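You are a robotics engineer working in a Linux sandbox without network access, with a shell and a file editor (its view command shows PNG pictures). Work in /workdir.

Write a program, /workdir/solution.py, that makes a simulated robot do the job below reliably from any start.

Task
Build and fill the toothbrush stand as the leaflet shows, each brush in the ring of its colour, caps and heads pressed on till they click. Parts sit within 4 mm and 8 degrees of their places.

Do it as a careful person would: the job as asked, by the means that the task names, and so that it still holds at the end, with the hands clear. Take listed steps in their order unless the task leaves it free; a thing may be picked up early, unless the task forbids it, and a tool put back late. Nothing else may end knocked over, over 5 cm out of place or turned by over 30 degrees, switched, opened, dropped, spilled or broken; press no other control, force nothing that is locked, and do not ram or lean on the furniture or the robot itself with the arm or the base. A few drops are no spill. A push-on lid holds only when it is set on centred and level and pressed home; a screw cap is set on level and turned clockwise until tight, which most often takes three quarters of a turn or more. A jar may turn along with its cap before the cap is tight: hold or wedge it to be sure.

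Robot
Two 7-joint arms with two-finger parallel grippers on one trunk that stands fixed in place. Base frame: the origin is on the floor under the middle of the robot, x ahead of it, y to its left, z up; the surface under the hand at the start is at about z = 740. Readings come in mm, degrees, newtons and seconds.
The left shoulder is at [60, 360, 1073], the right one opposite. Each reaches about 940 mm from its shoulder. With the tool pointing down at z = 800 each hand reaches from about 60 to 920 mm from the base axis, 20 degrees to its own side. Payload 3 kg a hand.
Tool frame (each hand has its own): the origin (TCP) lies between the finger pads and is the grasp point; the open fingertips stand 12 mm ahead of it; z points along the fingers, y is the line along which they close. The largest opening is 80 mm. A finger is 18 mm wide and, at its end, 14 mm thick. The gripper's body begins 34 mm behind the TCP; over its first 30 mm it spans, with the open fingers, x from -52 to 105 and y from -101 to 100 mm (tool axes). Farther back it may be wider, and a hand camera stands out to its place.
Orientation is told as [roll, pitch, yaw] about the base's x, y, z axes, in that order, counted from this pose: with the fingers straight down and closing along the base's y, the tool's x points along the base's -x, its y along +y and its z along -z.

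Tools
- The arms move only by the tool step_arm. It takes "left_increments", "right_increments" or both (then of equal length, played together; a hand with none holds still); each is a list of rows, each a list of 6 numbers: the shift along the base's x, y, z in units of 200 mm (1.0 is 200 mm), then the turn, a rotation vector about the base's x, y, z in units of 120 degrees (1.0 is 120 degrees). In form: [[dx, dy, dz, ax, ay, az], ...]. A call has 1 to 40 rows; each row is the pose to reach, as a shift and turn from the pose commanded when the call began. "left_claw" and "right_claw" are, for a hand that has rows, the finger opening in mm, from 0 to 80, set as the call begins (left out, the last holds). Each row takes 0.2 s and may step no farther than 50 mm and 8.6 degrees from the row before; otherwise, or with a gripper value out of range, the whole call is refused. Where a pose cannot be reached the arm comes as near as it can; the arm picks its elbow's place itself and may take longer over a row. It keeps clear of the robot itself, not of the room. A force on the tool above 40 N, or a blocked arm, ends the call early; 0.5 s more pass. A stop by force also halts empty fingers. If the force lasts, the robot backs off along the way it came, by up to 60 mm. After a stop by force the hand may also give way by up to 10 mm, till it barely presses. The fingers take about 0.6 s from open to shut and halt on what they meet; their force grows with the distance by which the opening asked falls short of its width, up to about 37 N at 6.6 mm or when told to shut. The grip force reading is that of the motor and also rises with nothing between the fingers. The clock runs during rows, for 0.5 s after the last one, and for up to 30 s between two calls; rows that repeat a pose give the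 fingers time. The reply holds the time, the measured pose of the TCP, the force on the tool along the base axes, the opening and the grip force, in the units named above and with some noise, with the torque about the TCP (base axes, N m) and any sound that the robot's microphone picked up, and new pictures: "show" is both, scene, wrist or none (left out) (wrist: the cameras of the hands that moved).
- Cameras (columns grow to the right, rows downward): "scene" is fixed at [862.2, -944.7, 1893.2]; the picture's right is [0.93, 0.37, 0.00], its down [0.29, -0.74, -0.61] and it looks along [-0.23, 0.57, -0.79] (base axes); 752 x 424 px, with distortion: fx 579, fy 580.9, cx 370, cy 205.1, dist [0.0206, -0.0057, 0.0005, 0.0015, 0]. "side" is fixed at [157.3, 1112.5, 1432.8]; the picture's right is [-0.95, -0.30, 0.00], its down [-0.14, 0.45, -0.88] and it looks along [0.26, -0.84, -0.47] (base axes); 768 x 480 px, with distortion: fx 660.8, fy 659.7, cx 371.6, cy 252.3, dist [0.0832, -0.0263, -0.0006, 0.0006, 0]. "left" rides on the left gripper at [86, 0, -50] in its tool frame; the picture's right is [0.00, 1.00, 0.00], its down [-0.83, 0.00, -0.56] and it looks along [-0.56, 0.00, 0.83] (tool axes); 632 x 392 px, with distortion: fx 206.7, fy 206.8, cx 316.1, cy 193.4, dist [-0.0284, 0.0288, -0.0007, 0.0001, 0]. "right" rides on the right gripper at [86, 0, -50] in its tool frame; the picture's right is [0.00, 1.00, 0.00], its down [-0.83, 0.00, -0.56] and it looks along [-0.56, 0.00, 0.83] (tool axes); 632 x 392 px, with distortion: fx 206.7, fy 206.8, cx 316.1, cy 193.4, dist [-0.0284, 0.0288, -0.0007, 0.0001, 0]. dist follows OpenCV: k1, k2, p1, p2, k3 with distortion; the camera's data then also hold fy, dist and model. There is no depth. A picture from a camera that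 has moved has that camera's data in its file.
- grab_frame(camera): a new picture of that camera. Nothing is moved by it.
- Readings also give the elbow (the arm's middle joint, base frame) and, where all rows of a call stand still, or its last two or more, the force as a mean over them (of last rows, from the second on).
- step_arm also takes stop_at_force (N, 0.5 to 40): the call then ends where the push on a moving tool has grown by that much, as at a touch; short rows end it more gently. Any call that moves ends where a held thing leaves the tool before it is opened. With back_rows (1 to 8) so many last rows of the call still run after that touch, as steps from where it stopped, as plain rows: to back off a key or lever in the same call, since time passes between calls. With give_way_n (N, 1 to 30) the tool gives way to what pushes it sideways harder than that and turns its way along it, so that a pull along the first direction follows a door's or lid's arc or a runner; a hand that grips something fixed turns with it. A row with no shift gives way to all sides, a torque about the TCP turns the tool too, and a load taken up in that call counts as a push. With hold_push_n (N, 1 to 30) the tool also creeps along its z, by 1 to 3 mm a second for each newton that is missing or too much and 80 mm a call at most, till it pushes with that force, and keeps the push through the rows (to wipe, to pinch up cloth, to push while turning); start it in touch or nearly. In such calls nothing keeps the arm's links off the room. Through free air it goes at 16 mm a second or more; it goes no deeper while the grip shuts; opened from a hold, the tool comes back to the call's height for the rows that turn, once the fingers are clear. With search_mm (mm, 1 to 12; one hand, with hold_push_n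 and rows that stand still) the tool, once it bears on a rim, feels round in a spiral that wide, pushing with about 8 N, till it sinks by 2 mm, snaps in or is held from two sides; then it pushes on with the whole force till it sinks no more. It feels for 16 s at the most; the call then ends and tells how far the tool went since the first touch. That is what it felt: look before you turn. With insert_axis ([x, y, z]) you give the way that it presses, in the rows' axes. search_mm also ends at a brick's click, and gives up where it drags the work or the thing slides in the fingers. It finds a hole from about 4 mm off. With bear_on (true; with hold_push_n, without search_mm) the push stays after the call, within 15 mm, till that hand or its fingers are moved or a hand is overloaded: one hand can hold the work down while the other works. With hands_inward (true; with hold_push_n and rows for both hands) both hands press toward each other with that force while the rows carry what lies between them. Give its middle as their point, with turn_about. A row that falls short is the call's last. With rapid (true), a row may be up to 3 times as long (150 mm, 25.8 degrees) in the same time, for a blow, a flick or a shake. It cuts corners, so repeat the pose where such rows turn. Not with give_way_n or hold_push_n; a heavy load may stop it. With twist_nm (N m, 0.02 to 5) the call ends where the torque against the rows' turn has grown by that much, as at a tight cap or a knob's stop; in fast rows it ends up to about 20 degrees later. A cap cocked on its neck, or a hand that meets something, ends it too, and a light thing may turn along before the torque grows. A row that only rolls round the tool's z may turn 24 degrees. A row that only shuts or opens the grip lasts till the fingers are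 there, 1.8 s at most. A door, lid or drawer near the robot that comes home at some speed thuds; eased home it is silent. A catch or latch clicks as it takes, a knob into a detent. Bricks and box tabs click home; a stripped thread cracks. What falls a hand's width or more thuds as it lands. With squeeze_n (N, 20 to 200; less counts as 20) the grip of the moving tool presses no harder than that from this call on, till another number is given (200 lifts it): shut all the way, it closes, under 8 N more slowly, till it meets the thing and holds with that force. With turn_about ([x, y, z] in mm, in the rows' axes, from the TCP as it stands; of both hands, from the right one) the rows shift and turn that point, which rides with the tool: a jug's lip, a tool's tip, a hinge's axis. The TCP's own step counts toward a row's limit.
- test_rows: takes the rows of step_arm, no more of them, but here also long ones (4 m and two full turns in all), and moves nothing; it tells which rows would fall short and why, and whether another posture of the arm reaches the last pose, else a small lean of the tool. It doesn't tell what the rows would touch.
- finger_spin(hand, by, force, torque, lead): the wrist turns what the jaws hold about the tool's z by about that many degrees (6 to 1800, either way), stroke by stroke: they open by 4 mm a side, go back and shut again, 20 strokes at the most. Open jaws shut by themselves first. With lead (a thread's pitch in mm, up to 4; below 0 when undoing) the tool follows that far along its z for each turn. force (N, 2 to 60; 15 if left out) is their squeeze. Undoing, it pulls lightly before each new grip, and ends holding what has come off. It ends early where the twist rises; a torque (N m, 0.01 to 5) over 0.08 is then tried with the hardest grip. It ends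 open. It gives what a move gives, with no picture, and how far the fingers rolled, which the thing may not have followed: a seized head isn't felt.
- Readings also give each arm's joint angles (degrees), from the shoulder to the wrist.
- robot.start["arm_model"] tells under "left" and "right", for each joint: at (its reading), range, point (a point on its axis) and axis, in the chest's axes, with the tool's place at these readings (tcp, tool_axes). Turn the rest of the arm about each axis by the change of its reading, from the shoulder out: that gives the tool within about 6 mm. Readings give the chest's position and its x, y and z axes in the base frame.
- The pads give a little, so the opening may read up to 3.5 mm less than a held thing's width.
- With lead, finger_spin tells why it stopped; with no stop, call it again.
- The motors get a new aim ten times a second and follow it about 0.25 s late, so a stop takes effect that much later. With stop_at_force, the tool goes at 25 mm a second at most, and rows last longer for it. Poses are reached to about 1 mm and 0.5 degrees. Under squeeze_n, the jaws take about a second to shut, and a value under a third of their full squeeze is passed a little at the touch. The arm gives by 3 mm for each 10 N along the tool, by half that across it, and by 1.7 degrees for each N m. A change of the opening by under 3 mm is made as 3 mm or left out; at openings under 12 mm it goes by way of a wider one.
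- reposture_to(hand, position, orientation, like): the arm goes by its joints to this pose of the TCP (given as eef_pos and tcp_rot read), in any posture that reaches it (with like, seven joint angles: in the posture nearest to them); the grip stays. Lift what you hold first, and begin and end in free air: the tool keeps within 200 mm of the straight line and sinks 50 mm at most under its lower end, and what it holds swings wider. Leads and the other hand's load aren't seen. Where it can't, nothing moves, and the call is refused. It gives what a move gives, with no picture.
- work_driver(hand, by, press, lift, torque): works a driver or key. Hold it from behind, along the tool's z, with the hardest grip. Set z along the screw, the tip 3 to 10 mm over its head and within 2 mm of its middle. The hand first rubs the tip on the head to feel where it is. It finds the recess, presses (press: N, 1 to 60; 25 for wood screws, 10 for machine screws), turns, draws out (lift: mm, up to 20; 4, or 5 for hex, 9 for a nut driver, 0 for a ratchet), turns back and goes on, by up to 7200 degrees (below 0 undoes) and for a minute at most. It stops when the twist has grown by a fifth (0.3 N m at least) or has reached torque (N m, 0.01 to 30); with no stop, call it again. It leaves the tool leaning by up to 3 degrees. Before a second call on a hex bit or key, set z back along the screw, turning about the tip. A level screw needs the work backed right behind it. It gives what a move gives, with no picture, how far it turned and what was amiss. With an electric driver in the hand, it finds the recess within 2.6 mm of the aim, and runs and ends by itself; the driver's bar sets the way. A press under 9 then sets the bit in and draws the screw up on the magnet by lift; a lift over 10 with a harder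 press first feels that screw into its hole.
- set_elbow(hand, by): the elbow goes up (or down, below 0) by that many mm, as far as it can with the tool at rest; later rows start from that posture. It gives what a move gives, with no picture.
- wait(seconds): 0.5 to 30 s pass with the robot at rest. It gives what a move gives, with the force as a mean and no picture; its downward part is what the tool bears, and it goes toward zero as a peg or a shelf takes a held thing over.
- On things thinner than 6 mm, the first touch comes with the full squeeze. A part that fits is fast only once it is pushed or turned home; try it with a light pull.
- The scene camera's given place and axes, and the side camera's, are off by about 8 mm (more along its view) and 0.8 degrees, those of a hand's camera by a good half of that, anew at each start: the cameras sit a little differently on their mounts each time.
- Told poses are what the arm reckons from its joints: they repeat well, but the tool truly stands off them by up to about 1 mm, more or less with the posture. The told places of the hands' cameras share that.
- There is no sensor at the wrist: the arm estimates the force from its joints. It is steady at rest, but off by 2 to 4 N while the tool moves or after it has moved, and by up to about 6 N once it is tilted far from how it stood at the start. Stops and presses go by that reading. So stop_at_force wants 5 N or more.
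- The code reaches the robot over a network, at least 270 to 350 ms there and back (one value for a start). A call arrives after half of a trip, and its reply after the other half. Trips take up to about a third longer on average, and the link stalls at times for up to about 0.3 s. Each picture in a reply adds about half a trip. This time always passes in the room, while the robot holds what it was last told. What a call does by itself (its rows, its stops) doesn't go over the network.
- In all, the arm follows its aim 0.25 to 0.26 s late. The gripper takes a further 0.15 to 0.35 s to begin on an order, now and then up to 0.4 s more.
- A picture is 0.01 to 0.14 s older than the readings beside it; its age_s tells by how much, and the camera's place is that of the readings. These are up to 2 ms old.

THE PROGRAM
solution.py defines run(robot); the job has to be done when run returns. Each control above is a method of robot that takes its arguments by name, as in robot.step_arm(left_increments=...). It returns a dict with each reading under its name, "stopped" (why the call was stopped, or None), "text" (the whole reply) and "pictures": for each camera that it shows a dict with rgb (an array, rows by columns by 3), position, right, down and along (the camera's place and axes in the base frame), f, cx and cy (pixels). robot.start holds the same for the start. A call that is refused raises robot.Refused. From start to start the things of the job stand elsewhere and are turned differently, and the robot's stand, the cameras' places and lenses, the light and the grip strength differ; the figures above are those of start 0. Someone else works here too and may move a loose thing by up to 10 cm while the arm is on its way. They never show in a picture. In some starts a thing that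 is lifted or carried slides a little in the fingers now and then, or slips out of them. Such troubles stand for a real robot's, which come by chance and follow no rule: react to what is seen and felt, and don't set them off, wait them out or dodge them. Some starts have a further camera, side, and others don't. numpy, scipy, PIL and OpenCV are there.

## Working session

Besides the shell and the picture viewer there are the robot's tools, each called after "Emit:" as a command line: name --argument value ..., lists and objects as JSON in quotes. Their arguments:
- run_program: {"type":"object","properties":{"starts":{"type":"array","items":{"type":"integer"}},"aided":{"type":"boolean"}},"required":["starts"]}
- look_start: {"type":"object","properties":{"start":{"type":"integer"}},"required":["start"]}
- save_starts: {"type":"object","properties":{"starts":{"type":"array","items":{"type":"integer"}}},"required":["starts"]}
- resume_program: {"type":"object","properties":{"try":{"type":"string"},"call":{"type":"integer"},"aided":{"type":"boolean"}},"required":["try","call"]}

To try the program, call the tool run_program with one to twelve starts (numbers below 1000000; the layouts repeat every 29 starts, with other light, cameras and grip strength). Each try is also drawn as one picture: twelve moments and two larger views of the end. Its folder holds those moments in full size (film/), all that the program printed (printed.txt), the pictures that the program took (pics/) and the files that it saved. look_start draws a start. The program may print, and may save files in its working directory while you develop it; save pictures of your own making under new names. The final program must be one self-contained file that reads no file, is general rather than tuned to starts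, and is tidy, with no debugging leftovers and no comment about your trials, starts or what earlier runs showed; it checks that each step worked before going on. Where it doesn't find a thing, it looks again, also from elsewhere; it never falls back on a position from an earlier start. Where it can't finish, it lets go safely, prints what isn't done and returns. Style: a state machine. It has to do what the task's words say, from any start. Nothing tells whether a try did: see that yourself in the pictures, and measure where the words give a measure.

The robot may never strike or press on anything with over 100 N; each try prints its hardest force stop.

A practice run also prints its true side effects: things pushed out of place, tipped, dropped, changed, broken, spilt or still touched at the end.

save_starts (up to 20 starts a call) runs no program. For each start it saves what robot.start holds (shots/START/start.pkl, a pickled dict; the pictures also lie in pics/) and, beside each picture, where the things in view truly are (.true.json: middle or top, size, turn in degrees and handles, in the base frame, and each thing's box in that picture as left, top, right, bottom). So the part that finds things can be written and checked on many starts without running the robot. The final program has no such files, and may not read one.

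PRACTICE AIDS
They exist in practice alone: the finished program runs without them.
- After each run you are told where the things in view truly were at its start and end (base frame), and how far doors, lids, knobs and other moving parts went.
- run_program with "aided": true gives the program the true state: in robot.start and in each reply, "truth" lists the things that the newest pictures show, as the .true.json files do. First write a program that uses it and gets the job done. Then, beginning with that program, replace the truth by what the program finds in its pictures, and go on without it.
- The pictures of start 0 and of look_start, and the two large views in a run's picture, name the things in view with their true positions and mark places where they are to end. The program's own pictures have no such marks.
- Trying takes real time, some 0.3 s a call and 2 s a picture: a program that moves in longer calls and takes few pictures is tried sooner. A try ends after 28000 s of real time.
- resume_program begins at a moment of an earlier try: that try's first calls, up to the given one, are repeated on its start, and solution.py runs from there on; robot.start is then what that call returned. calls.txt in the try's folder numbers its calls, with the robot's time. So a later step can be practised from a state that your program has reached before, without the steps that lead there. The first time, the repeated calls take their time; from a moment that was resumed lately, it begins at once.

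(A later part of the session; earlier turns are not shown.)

View /workdir/w/a.png

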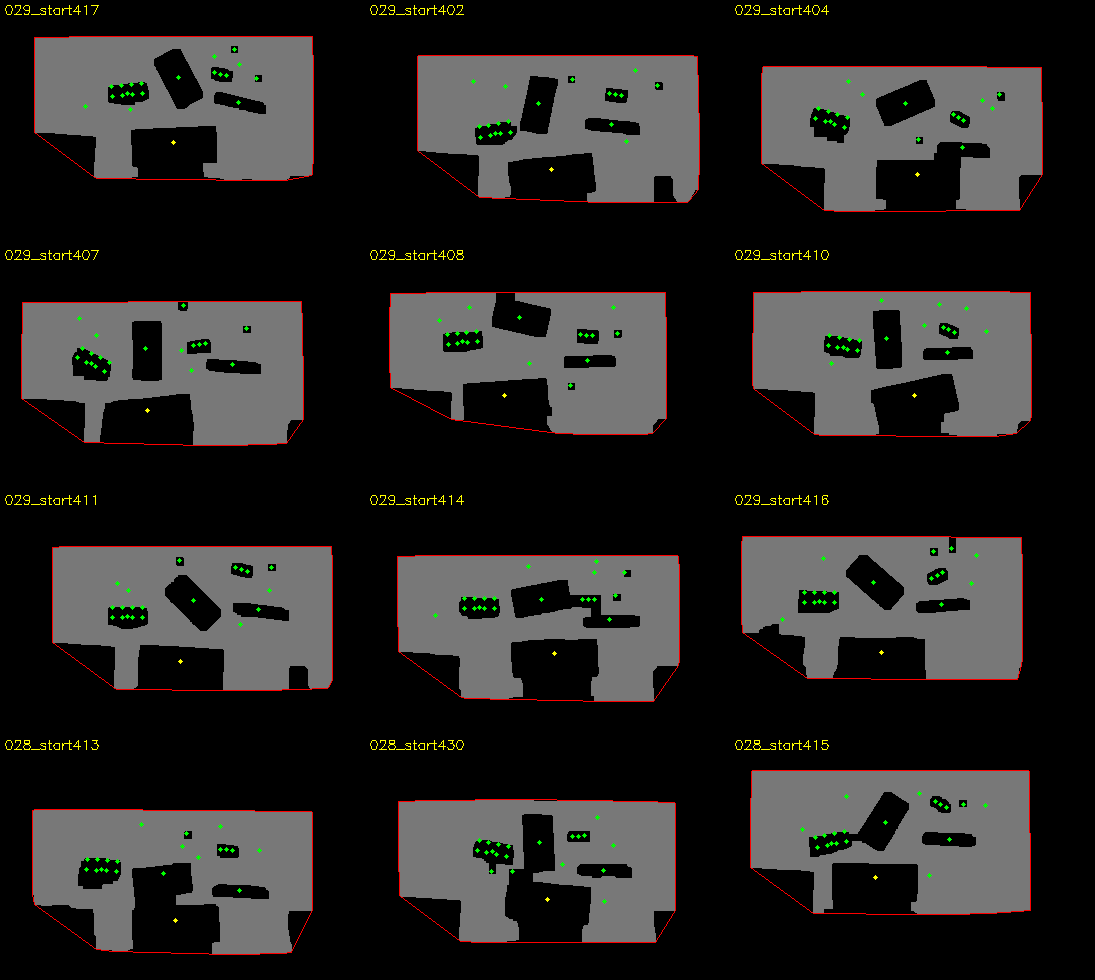

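```bash
cd /workdir/w && wc -l p/* && cat p/10_model* p/20_vision*
```

```text
   327 p/10_model.py
   290 p/20_vision.py
   259 p/30_search.py
   288 p/40_arm.py
   273 p/50_plan.py
   620 p/60_job.py
  2057 total
"""Builds the toothbrush stand and fills it, guided by the two hand cameras.

Every part has a model made of convex solids. The same models serve to find the parts
in the pictures, to fit their poses to the pictures' edges and to keep the hands clear.
Lengths are in mm, angles in degrees, forces in N.
"""
import collections
import contextlib
import copy
import functools
import heapq
import itertools
import math

import cv2
import numpy as np
from scipy.spatial.transform import Rotation

TABLE = 740.0
UP = np.array([0.0, 0.0, 1.0])


# ----------------------------------------------------------------------------- geometry

def turn(axis, angle):
    return Rotation.from_euler(axis, angle, degrees=True).as_matrix()


def from_vector(vector):
    return Rotation.from_rotvec(vector, degrees=True).as_matrix()


def to_vector(matrix):
    return Rotation.from_matrix(matrix).as_rotvec(degrees=True)


def wrap(angle, period=360.0):
    return (angle + period / 2) % period - period / 2


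def length(vector):
    return np.linalg.norm(vector, axis=-1)


def unit(vector):
    return vector / np.maximum(length(vector), 1e-9)[..., None]


def grid(*axes):
    return np.stack(np.meshgrid(*axes, indexing='ij'), -1).reshape(-1, len(axes))


def spaced(low, high, step):
    """The middles of equal steps of at most that length from low to high."""
    count = max(1, int(np.ceil((high - low) / step)))
    return low + (np.arange(count) + 0.5) * (high - low) / count


class Pose:
    def __init__(self, p=(0, 0, 0), R=np.eye(3)):
        self.p, self.R = np.array(p, float), np.array(R, float)

    def __mul__(self, other):
        return Pose(self.apply(other.p), self.R @ other.R)

    def inverse(self):
        return Pose(-self.R.T @ self.p, self.R.T)

    def apply(self, points):
        return np.asarray(points, float) @ self.R.T + self.p

    def local(self, points):
        return (np.asarray(points, float) - self.p) @ self.R

    def shifted(self, shift):
        return Pose(self.p + shift, self.R)

    def raised(self, height):
        return self.shifted(UP * height)

    @property
    def yaw(self):
        return np.degrees(np.arctan2(self.R[1, 0] - self.R[0, 1], self.R[0, 0] + self.R[1, 1]))

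    @property
    def lean(self):
        return np.degrees(np.arccos(np.clip(self.R[2, 2], -1, 1)))


def upright(x, y, z, yaw=0.0):
    return Pose((x, y, z), turn('z', yaw))


# ------------------------------------------------------------------------------- models

PAINTS = {
    'table': (93, 110, 130), 'wood': (132, 107, 74), 'hole': (67, 51, 32), 'white': (162, 162, 162),
    'grey': (103, 108, 116), 'dark': (38, 41, 45), 'steel': (112, 113, 116), 'yellow': (160, 135, 35),
    'teal': (38, 114, 118), 'pink': (132, 72, 98), 'green': (48, 102, 65), 'blue': (36, 64, 118),
    'orange': (140, 84, 30), 'pale': (135, 143, 152), 'sand': (132, 72, 98), 'unknown': (90, 90, 90)}
PAINT = {name: index for index, name in enumerate(PAINTS)}
RGB = np.array(list(PAINTS.values()), float)
# Paints whose look cannot be relied on, and paints that differ little from each other in shade.
VAGUE = tuple(PAINT[name] for name in ('unknown', 'steel', 'hole', 'sand'))
PALE = tuple(PAINT[name] for name in ('table', 'white', 'pale'))
COLOURS = ('pink', 'green', 'blue', 'orange')


class Solid:
    """A convex piece along its own z: a cone frustum with end radii a and b, or a box
    with half sides a and b. soft tells how far rounding draws in the edges at its two ends."""

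    def __init__(self, is_round, z0, z1, a, b, paint, pose, soft):
        self.is_round, self.z0, self.z1, self.a, self.b, self.soft = is_round, z0, z1, a, b, soft
        self.paint, self.pose, self.flat = PAINT[paint], pose, z1 - z0 < 0.2
        if is_round:
            angle = np.arange(24) * np.pi / 12
            slope = (a - b) / (z1 - z0)
            sides = np.c_[np.cos(angle), np.sin(angle), np.full(24, slope)]
            limits = np.full(24, a * np.cos(np.pi / 24) + slope * z0)
        else:
            sides, limits = np.array([[1, 0, 0], [-1, 0, 0], [0, 1, 0], [0, -1, 0]]), [a, a, b, b]
        normals = np.vstack([UP, -UP, sides])
        self.normals = unit(normals) @ pose.R.T
        self.limits = np.r_[z1, -z0, limits] / length(normals) + self.normals @ pose.p
        self.centre = pose.apply((0, 0, (z0 + z1) / 2))
        self.radius = np.hypot(max(a, b) if is_round else np.hypot(a, b), (z1 - z0) / 2)

    def entry(self, eye, rays):
        """How far each ray runs to the solid (infinite if it misses), and the face it meets."""
        rate = rays @ self.normals.T
        reach = (self.limits - self.normals @ eye) / np.where(np.abs(rate) < 1e-9, 1e-9, rate)
        inward = np.where(rate <= -1e-9, reach, -np.inf)
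        near, far = inward.max(1), np.where(rate > -1e-9, reach, np.inf).min(1)
        return np.where((near < far) & (near > 0), near, np.inf), self.normals[inward.argmax(1)]

    def distance(self, points):
        x, y, z = self.pose.local(points).T
        height = np.maximum(z - self.z1, self.z0 - z)
        if self.is_round:
            gaps = np.c_[np.hypot(x, y) - np.interp(z, [self.z0, self.z1], [self.a, self.b]), height]
        else:
            gaps = np.c_[np.abs(x) - self.a, np.abs(y) - self.b, height]
        return length(np.maximum(gaps, 0)) + np.minimum(gaps.max(1), 0)

    def creases(self):
        """Points on the solid's edges, the edges' directions, and the shifts that rounding gives them."""
        step = np.clip(self.radius / 6, 1.5, 6)
        ends = [(self.z1, self.b, self.soft[1], -1)] + ([] if self.flat else [(self.z0, self.a, self.soft[0], 1)])
        rows = []
        for z, radius, soft, inward in ends:
            if self.is_round:
                for angle in spaced(0, 2 * np.pi, min(step, 2.5) / radius):
                    c, s = np.cos(angle), np.sin(angle)
                    rows.append((radius * c, radius * s, z, -s, c, 0, -soft * c, -soft * s, soft * inward))
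                continue
            for side in (-1, 1):
                rows += [(x, side * self.b, z, 1, 0, 0, 0, -soft * side, soft * inward)
                         for x in spaced(1 - self.a, self.a - 1, min(step, self.a / 4))]
                rows += [(side * self.a, y, z, 0, 1, 0, -soft * side, 0, soft * inward)
                         for y in spaced(1 - self.b, self.b - 1, min(step, self.b / 4))]
        if not self.is_round and self.z1 - self.z0 > 5:
            rows += [(x * self.a, y * self.b, z, 0, 0, 1, -x * self.soft[1], -y * self.soft[1], 0)
                     for x, y, z in grid([-1, 1], [-1, 1], spaced(self.z0 + 1, self.z1 - 1, step))]
        points, ways, shifts = np.split(np.array(rows, float), 3, 1)
        return self.pose.apply(points), ways @ self.pose.R.T, shifts @ self.pose.R.T

    def outline(self, eye):
        """The creases and, of a round solid, the two lines of its silhouette as seen from eye."""
        points, ways, shifts = ([part] for part in self.creases)
        x, y, z = self.pose.local(eye)
        slope = (self.b - self.a) / (self.z1 - self.z0)
        ratio = (self.a + slope * (z - self.z0)) / max(np.hypot(x, y), 1e-6)
        if self.is_round and not self.flat and abs(ratio) < 0.95:
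            heights = spaced(self.z0, self.z1, 2.0)
            for side in (-1, 1):
                angle = np.arctan2(y, x) + side * np.arccos(ratio)
                out = np.array([np.cos(angle), np.sin(angle), 0])
                radii = self.a + slope * (heights - self.z0)
                points.append(self.pose.apply(radii[:, None] * out + heights[:, None] * UP))
                ways.append(np.tile(self.pose.R @ unit(out * slope + UP), (len(heights), 1)))
                shifts.append(np.zeros((len(heights), 3)))
        return np.vstack(points), np.vstack(ways), np.vstack(shifts)

    def moved(self, pose):
        return Solid(self.is_round, self.z0, self.z1, self.a, self.b, list(PAINTS)[self.paint],
                     pose * self.pose, self.soft)


def rod(z0, z1, r0, r1, paint, x=0.0, y=0.0, R=np.eye(3), z=0.0, soft=(0, 0)):
    return Solid(True, z0, z1, r0, r1, paint, Pose((x, y, z), R), soft)


def box(z0, z1, half_x, half_y, paint, x=0.0, y=0.0, R=np.eye(3), z=0.0, soft=(0, 0)):
    return Solid(False, z0, z1, half_x, half_y, paint, Pose((x, y, z), R), soft)


def disc(z, radius, paint, x=0.0, y=0.0):
    return rod(z, z + 0.05, radius, radius, paint, x, y)


RINGS = dict(zip(COLOURS, (-78.0, -26.0, 26.0, 78.0)))
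TO_FRONT = turn('x', 90)


def model(kind, colour='white'):
    """The solids of a thing, in its own frame: the origin under its middle, its front towards -y."""
    if kind == 'base':
        return ([box(0, 18, 140, 72, 'wood'), disc(18, 16, 'hole', -28, -36), disc(18, 12.5, 'hole', 28, -36)]
                + [disc(18, 13.5, 'hole', x, 40) for x in RINGS.values()]
                + [box(18, 18.05, 6, 22.9, 'hole', x, 40) for x in (-122, 122)]
                + [rod(18, 27.8, 23.6, 21.7, 'grey', x, -36, soft=(0, 0.7)) for x in (-96, 96)])
    if kind == 'shelf':
        return ([box(0, 10, 136, 22, 'wood', soft=(0.1, 0.1))] + [disc(10, 4.6, 'hole', x) for x in (-122, 122)]
                + [disc(10.2, 19, ring, x) for ring, x in RINGS.items()]
                + [disc(10.25, 13.7, 'hole', x) for x in RINGS.values()])
    if kind == 'handle':
        return [rod(0, 14.2, 12.6, 12.6, 'white', soft=(0.6, 0)), rod(14.2, 92.1, 12.7, 12.8, colour),
                rod(92.1, 103.8, 12.8, 11.8, 'white'), rod(103.8, 112.5, 11.8, 8.2, 'white'),
                rod(112.5, 128, 2.3, 2.3, 'steel'), rod(11, 12.9, 4.55, 4.55, 'white', z=82.3, R=TO_FRONT)]
    if kind == 'head':
        tufts = [rod(3.5, 10, 1.15, 1.15, colour, 4.4 * np.cos(angle), z=57.5 + 4.4 * np.sin(angle), R=TO_FRONT)
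                 for angle in np.radians(range(36, 360, 72))]
        return [rod(0, 17.4, 7.35, 7.6, colour, soft=(0.15, 0)), rod(17.4, 30.5, 7.6, 4.2, 'white'),
                rod(30.5, 54, 4.2, 3.5, 'white'), rod(-1.4, 3.5, 6.5, 6.5, 'white', z=57.4, R=TO_FRONT),
                rod(3.5, 9.9, 4.2, 4.2, 'pale', z=57.5, R=TO_FRONT)] + tufts
    return {
        'board': lambda: [box(0, 58, 5, 22, 'wood', soft=(0.2, 0.2)), rod(58, 78, 4.1, 4.1, 'steel', soft=(0, 0.4))],
        'cap': lambda: [rod(0, 14, 9.6, 10.1, 'white', soft=(0.3, 0.45)), disc(-0.05, 4.3, 'grey')],
        'cup': lambda: [rod(0, 70, 26.5, 22.4, 'white', soft=(-0.3, 0.55))],
        'timer': lambda: [rod(0, 16.1, 11.8, 11.8, 'yellow', soft=(0.7, 0)), disc(16.1, 11.8, 'unknown'),
                          rod(16.1, 22.8, 8.3, 8.3, 'sand'), rod(22.8, 28.6, 8.3, 5.7, 'sand'),
                          rod(56.9, 68, 11.8, 11.8, 'yellow', soft=(0, 0.2))],
        'dispenser': lambda: [rod(0, 78, 15.1, 15.1, 'pale', soft=(0.4, 0)),
                              rod(78, 97.7, 15, 14.4, 'teal', soft=(0, 0.45))],
        'holder': lambda: [box(0, 17, 55, 34, 'dark')],
        'rack': lambda: [box(0, 6, 99.5, 44, 'dark'), box(6, 25, 99.5, 22, 'dark', 0, 22)],
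        'rest': lambda: [box(0, 6.2, 119, 25, 'dark')] + [box(6.2, 17, 5, 25, 'dark', x) for x in (-52, 52)],
        'leaflet': lambda: [box(0, 330, 210, 1, 'white', R=turn('x', -30))],
    }[kind]()


class Thing:
    def __init__(self, kind, pose, colour='white', solids=None):
        self.kind, self.colour, self.pose, self.height = kind, colour, pose, pose.p[2]
        self.solids = solids or model(kind, colour)
        self.middle = np.mean([solid.centre for solid in self.solids], 0)
        self.radius = max(length(solid.centre - self.middle) + solid.radius for solid in self.solids)
        self.group, self.origin = [self], None

    def __str__(self):
        return self.kind if self.colour == 'white' else f'{self.colour} {self.kind}'

    @property
    def centre(self):
        return self.pose.apply(self.middle)

    def skeleton(self):
        return np.vstack([solid.creases[0] for solid in self.solids if not solid.flat])

    @property
    def points(self):
        return self.pose.apply(self.skeleton)

    def distance(self, points):
        local = self.pose.local(points)
        return np.min([solid.distance(local) for solid in self.solids if not solid.flat], 0)

    def clearance(self, others, enough=25.0):
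        """The smallest gap to other things; no more than enough is told."""
        own = self.points
        low, high, least = own.min(0) - enough, own.max(0) + enough, enough
        for other in others:
            if other is self or length(other.centre - self.centre) > other.radius + self.radius + enough:
                continue
            theirs = other.points
            near = theirs[((theirs > low) & (theirs < high)).all(1)]
            mine = own[((own > theirs.min(0) - enough) & (own < theirs.max(0) + enough)).all(1)]
            for thing, points in ((self, near), (other, mine)):
                if len(points):
                    least = min(least, thing.distance(points).min())
        return least

    def level(self):
        """Stands the thing upright at the height of what bears it, where that is known."""
        if self.height is not None:
            self.pose = upright(*self.pose.p[:2], self.height, self.pose.yaw)

    def join(self, group):
        """Leaves the things it stood with and stands with these from now on."""
        self.group.remove(self)
        self.group = group
        group.append(self)

    def carry_to(self, pose):
        """Moves the thing together with those it stands with."""
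        change = pose * self.pose.inverse()
        for member in self.group:
            member.pose = change * member.pose


def within(eye, rays, centre, radius):
    """Which of the rays (unit vectors) pass through that ball."""
    offset = centre - eye
    return rays @ offset > np.sqrt(max(offset @ offset - radius ** 2, 0)) if length(offset) > radius \
        else np.ones(len(rays), bool)


def cast(things, eye, rays):
    """What each ray meets first: its distance, paint, surface normal and the thing's index."""
    depth = np.where(rays[:, 2] < -1e-3, (TABLE - 0.01 - eye[2]) / np.minimum(rays[:, 2], -1e-3), 1e5)
    paint, owner = np.full(len(rays), PAINT['table']), np.full(len(rays), -1)
    normal = np.tile(UP, (len(rays), 1))
    for index, thing in enumerate(things):
        near = np.flatnonzero(within(eye, rays, thing.centre, thing.radius))
        origin, ways = thing.pose.local(eye), rays[near] @ thing.pose.R
        for solid in thing.solids if len(near) else ():
            some = within(origin, ways, solid.centre, solid.radius)
            if some.any():
                reach, face = solid.entry(origin, ways[some])
                first = reach < depth[near[some]]
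                hit = near[some][first]
                depth[hit], paint[hit], owner[hit] = reach[first], solid.paint, index
< truncated lines 334-361 >
...aint_light
    misfit = ((red - paint_red) ** 2 + (blue - paint_blue) ** 2) / spread ** 2 \
        + (shade / np.where(shade < 0, np.float32(0.33), np.float32(0.22))) ** 2
    return (1 + misfit / 8) ** -4


class Lens:
    """What is learnt of one hand camera: how it is off on its mount and the table's hue in it."""

    def __init__(self):
        self.mount, self.hue, self.gains = np.zeros(6), None, np.ones(3, np.float32)


class View:
    """A picture of a hand camera, free of distortion and balanced on the table's colour."""

    def __init__(self, picture, tool, opening, lens, load=None):
        self.tool, self.opening, self.lens, self.offset = tool, opening, lens, np.zeros(3)
        self.load = [copy.copy(load)] if load else []
        self.told = Pose(picture['position'], np.array([picture[k] for k in ('right', 'down', 'along')]).T)
        self.focal = np.array([picture['f'], picture.get('fy', picture['f'])])
        self.centre = np.array([picture['cx'], picture['cy']])
        self.size = np.array(picture['rgb'].shape[1::-1])
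        matrix = np.array([[self.focal[0], 0, self.centre[0]], [0, self.focal[1], self.centre[1]], [0, 0, 1]])
        source, _ = cv2.initUndistortRectifyMap(matrix, np.array(picture.get('dist', [0] * 5), float), None, matrix,
                                                tuple(self.size), cv2.CV_32FC2)
        self.inside = ((source > 2) & (source < self.size - 3)).all(-1)
        self.image = cv2.remap(picture['rgb'].astype(np.float32), source, None, cv2.INTER_CUBIC)
        self.update()
        self.balance()
        self.image = cv2.GaussianBlur(self.image * lens.gains, (0, 0), 0.6)

    def update(self):
        """Takes over the latest corrections of the camera's place."""
        mount = self.lens.mount
        self.camera = (self.told * Pose(mount[:3], from_vector(mount[3:]))).shifted(self.offset)
        self.eye = self.camera.p
        hidden = (~self.inside).astype(np.uint8)
        for side, (near, z0, far, z1) in itertools.product((-1, 1), FINGER_OUTLINE):
            corners = [(x, side * (self.opening / 2 + y), z) for x in (-9.5, 9.5)
                       for span, z in ((near, z0), (far, z1)) for y in span]
            pixels = np.round(self.project(self.tool.apply(corners))).astype(np.int32)
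            cv2.fillConvexPoly(hidden, cv2.convexHull(pixels), 1)
        hidden[-24:] = 1
        margin = 5 if mount.any() else 21
        self.usable = 1.0 - cv2.dilate(hidden, np.ones((margin, margin), np.uint8)).astype(np.float32)

    def balance(self):
        """Finds the gains that give the table, the bluest large surface in view, its usual colour."""
        pixels = grid(*(np.arange(4, size, 6) for size in self.size))
        colours = sample(self.image, pixels)[(sample(self.usable, pixels) > 0.5) & (self.rays(pixels)[:, 2] < -0.3)]
        red, blue, light = chroma(colours)
        tint = blue - red
        if self.lens.hue is None:
            self.lens.hue = np.percentile(tint, 88, method='nearest')
            for _ in range(4):
                self.lens.hue = np.percentile(tint[np.abs(tint - self.lens.hue) < 0.06], 50, method='nearest')
        table = np.abs(tint - self.lens.hue) < 0.06
        if table.sum() > 100:
            lit = np.median(colours[table & (light >= np.median(light[table]))], 0)
            self.lens.gains = (RGB[PAINT['table']] / np.maximum(lit, 1)).astype(np.float32)

    def project(self, points):
        local = self.camera.local(points)
        return local[..., :2] / np.maximum(local[..., 2:], 1e-3) * self.focal + self.centre

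    def rays(self, pixels):
        return unit(np.c_[(pixels - self.centre) / self.focal, np.ones(len(pixels))] @ self.camera.R.T)

    def shows(self, points):
        return sample(self.usable, np.clip(self.project(points), -9, 9999)) > 0.99

    def paints(self):
        """For each paint a picture of how surely a pixel shows it."""
        like = likeness(self.image)
        return np.moveaxis(like / (like.max(-1, keepdims=True) + 0.01), -1, 0).astype(np.float32).copy()

    def explained(self, things):
        """A picture of how surely each pixel shows one of these things."""
        covered = {}
        for thing in things + self.load:
            for solid in thing.solids:
                points = thing.pose.apply(solid.creases[0])
                points = points[self.camera.local(points)[:, 2] > 20]
                if len(points) > 2:
                    mask = covered.setdefault(solid.paint, np.zeros(self.usable.shape, np.float32))
                    cv2.fillConvexPoly(mask, cv2.convexHull(np.round(self.project(points)).astype(np.int32)), 1)
        shares = [cv2.dilate(mask, np.ones((3, 3))) * self.paints[paint] for paint, mask in covered.items()]
        return np.clip(2 * np.max(shares, 0), 0, 1) if shares else np.float32(0)


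class Edges:
    """The edges of a thing that a view should show, and the colour step across each.

    The hand shades what it holds and takes it before any background, so there any step counts;
    likewise between pale things and the table, where shade can turn the step round.
    """

    def __init__(self, view, thing, scene):
        self.view, self.thing, self.any_step = view, thing, thing in view.load
        origin = thing.pose.local(view.eye)
        points, ways, shifts = (np.vstack(part) for part in zip(*(solid.outline(origin) for solid in thing.solids)))
        seen = view.shows(thing.pose.apply(points))
        self.points, self.ways = points[seen], ways[seen]
        self.step, self.sides, self.loose = np.zeros((0, 3)), np.zeros((2, 0), int), np.zeros(0, bool)
        if not seen.any():
            return
        world, pixels, across = self.placed()
        scene = [thing] + [other for other in scene + view.load if other is not thing]
        probes = np.vstack([pixels, pixels - 1.3 * across, pixels + 1.3 * across])
        depth, paint, normal, owner = (part.reshape(3, len(pixels), *part.shape[1:])
                                       for part in cast(scene, view.eye, view.rays(probes)))
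        distance = length(world - view.eye)
        colour = RGB[paint] * (0.64 + 0.36 * np.maximum(normal[..., 2:], 0))
        step, mean = colour[2] - colour[1], unit(colour[2] + colour[1])
        step -= 0.6 * mean * (step * mean).sum(1, keepdims=True)
        covered = ((owner[1:] != 0) & (depth[1:] < distance + 3)).any(0)
        keep = (depth[0] > distance - 1.5) & (owner[1:] == 0).any(0) & ~covered
        keep &= (owner[1] != owner[2]) | (paint[1] != paint[2]) if self.any_step else length(step) > 11
        keep &= (paint[1:] != PAINT['unknown']).all(0)
        self.points, self.ways = (points + shifts)[seen][keep], self.ways[keep]
        self.step, self.sides = step[keep], paint[1:, keep]
        self.loose = self.any_step | (np.isin(self.sides, PALE).all(0) & (self.sides[0] != self.sides[1]))

    def placed(self):
        world = self.thing.pose.apply(self.points)
        pixels = self.view.project(world)
        along = unit(self.view.project(world + 0.1 * self.ways @ self.thing.pose.R.T) - pixels)
        return world, pixels, along[:, ::-1] * (1, -1)

    def measure(self, reach):
        """For each edge point: whether the picture has that edge within reach pixels, how far
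        off it lies, the point, and the pixels by which it moves per mm."""
        world, pixels, across = self.placed()
        offsets = np.arange(-np.ceil(reach) - 1, np.ceil(reach) + 1.1, 0.5)
        line = pixels[:, None] + offsets[:, None] * across[:, None]
        profile = sample(self.view.image, line)
        rise, offsets = profile[:, 2:] - profile[:, :-2], offsets[1:-1]
        slope = np.where(self.loose[:, None], length(rise), (rise * unit(self.step)[:, None]).sum(2))
        size = np.where(self.loose, 60.0, length(self.step))
        before, at, after = slope[:, :-2], slope[:, 1:-1], slope[:, 2:]
        peaks = (at >= before) & (at > after) & (sample(self.view.usable, line[:, 2:-2]) > 0.99)
        merit = np.minimum(at, 0.35 * size[:, None]) / (1 + (offsets[1:-1] / reach) ** 2 * 1.5)
        rows, best = np.arange(len(at)), np.where(peaks, merit, 0).argmax(1)
        before, at, after = before[rows, best], at[rows, best], after[rows, best]
        found = peaks[rows, best] & (at > np.maximum(2.5, 0.07 * size))
        gap = offsets[best + 1] + 0.25 * (before - after) / np.minimum(before - 2 * at + after, -1e-6)
        local = self.view.camera.local(world)
        scaled = across * self.view.focal
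        rate = np.c_[scaled, -(scaled * local[:, :2]).sum(1) / local[:, 2]] / local[:, 2:]
        return found, gap, world, rate @ self.view.camera.R.T

    def matched(self):
        """Which edge points the picture bears out, in place and in colour."""
        if not len(self.points):
            return np.zeros(0, bool)
        found, gap, _, rate = self.measure(2)
        if self.any_step:
            return found & (np.abs(gap) < 1.0)
        _, pixels, across = self.placed()
        like = likeness(sample(self.view.image, pixels + np.array([-2.0, 2.0])[:, None, None] * across))
        fitting = np.take_along_axis(like, self.sides[..., None], 2)[..., 0] > 0.1 * like.max(2)
        return found & (np.abs(gap) < np.maximum(1.3, 0.8 * length(rate))) & fitting.any(0)


def quality(views, thing, scene):
    """The share of a thing's edge points that the views bear out, and their number."""
    matched = np.concatenate([Edges(view, thing, scene).matched() for view in views])
    return matched.sum() / (len(matched) + 4), len(matched)


# How far a thing may be off along x, y, z and round them, by what is known of it.
STANDING = (30, 30, 0.01, 0.01, 0.01, 10)
TUMBLED = (30, 30, 3, 5, 5, 10)
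LEANING = (6, 6, 6, 8, 8, 8)
ASKEW = (3, 3, 2, 2, 2, 2)
LET_GO = (3, 3, 2, 2, 2, 8)
STAND = (3, 3, 0.7, 0.05, 0.05, 1)
CLOSE_UP = (3, 3, 0.15, 0.05, 0.05, 0.3)
GUIDED = (0.5, 0.5, 0.2, 0.3, 0.3, 0.3)


def adjust(views, freedoms, scene, reaches=(5, 3, 2, 1.5), frame=None, calibrate=False):
    """Fits the poses of things to the views' edges, and the cameras' mounts too if asked.

    freedoms tells for each thing how far it may be off along x, y, z and round them: in the
    axes and about the origin of frame, or else in the room's axes about the thing's foot.
    """
    things = list(freedoms)
    lenses = list(dict.fromkeys(view.lens for view in views)) if calibrate else []
    spreads = np.concatenate([freedoms[thing] for thing in things] + [(6, 6, 6, 1, 1, 1)] * len(lenses)
                             + [(0.3, 0.3, 0.3)] * (len(views) * calibrate))
    frames = {thing: frame or Pose(thing.pose.p) for thing in things}
    total = np.zeros(len(spreads))
    for stage, reach in enumerate(reaches):
        if stage % 2 == 0:
            sets = [Edges(view, thing, scene) for view in views for thing in things]
        blocks = []
        for edges in (edges for edges in sets if len(edges.points)):
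            view, axes = edges.view, frames[edges.thing]
            found, gap, world, rate = edges.measure(reach)
            columns = [6 * things.index(edges.thing) + np.arange(6)]
            slopes = [rate @ axes.R, np.radians(np.cross(world - axes.p, rate)) @ axes.R]
            if calibrate:
                columns += [6 * (len(things) + lenses.index(view.lens)) + np.arange(6),
                            6 * (len(things) + len(lenses)) + 3 * views.index(view) + np.arange(3)]
                slopes += [-rate @ view.camera.R, -np.radians(np.cross(world - view.eye, rate)) @ view.camera.R, -rate]
            blocks.append((np.concatenate(columns), np.hstack(slopes)[found], gap[found]))
        change = np.zeros(len(spreads))
        for scale in reach * np.array([0.5, 0.35, 0.25, 0.2, 0.2]):
            system, right = np.diag(spreads ** -2.0), -total * spreads ** -2.0
            for columns, slopes, gap in blocks:
                weight = 1 / (1 + ((gap - slopes @ change[columns]) / scale) ** 2) / (0.5 + scale) ** 2
                system[np.ix_(columns, columns)] += slopes.T @ (slopes * weight[:, None])
                right[columns] += slopes.T @ (gap * weight)
            change = np.linalg.solve(system, right)
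        total += change
        for thing, twist in zip(things, change[:6 * len(things)].reshape(-1, 6)):
            axes = frames[thing]
            thing.pose = axes * Pose(twist[:3], from_vector(twist[3:])) * axes.inverse() * thing.pose
            frames[thing] = axes.shifted(axes.R @ twist[:3])
        if calibrate:
            rest = change[6 * len(things):]
            for lens, twist in zip(lenses, rest[:6 * len(lenses)].reshape(-1, 6)):
                lens.mount = lens.mount + twist
            for view, shift in zip(views, rest[6 * len(lenses):].reshape(-1, 3)):
                view.offset = view.offset + shift
                view.update()


def shifted_in_hand(views, scene, knocked):
    """The held part's pose if the views show that it has slid between the pads, or else None.

    The camera rides with the part, so the two pictures differ only in their background; the later counts twice.
    A part that has been knocked against something is more likely to have swung round the pads.
    A cap is too short for a swing to show.
    """
    load, tool = views[-1].load[0], views[-1].tool
    start, twins = load.pose, [copy.copy(views[-1]) for _ in range(3)]
    twins[0].image = views[0].image

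    def support():
        sets = [edges for edges in (Edges(twin, load, scene) for twin in twins) if len(edges.points)]
        matched = np.concatenate([edges.matched()[np.abs(edges.placed()[2][:, 1]) > 0.6] for edges in sets] + [[]])
        slide = abs(load.pose.p[2] - start.p[2])
        return matched.sum() / (len(matched) + 8) + 0.2 * coverage(twins[1:2], load, scene) - 0.004 * slide

    def fitted(pose, freedom):
        load.pose = pose
        adjust(twins, {load: freedom}, scene, (4, 3, 2, 1.5), frame=Pose(tool.p, stance(heading(tool))))
        return support(), load.pose

    before = twins[0].project(load.points)
    drops = np.arange(-5, 13, 2.5) if load.kind in ('cap', 'shelf') else np.arange(-2.5, 21, 2.5)
    results = [fitted(start.raised(-drop), (0.02, 0.02, 3, 0.02, 0.02, 0.02)) for drop in drops]
    for swing, drop in itertools.product(range(-12, 13, 4), (-2, 1, 5)) if load.kind != 'cap' else ():
        share, pose = fitted((tool * Pose(R=turn('y', swing)) * tool.inverse() * start).raised(-drop),
                             (0.2, 0.02, 3, 0.02, 3, 0.02))
        results.append((share - (0.04 if knocked else 0.1), pose))
    share, best = max(results, key=lambda result: result[0])
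    load.pose = start
    moved = np.percentile(length(twins[0].project(best.apply(load.skeleton)) - before), 80)
    matters = length((best.p - start.p) * (2, 2, 1)) > 1.6
    return best if matters and moved > (3.5 if load.kind == 'cap' else 2.0) and share > support() + 0.06 else None
```

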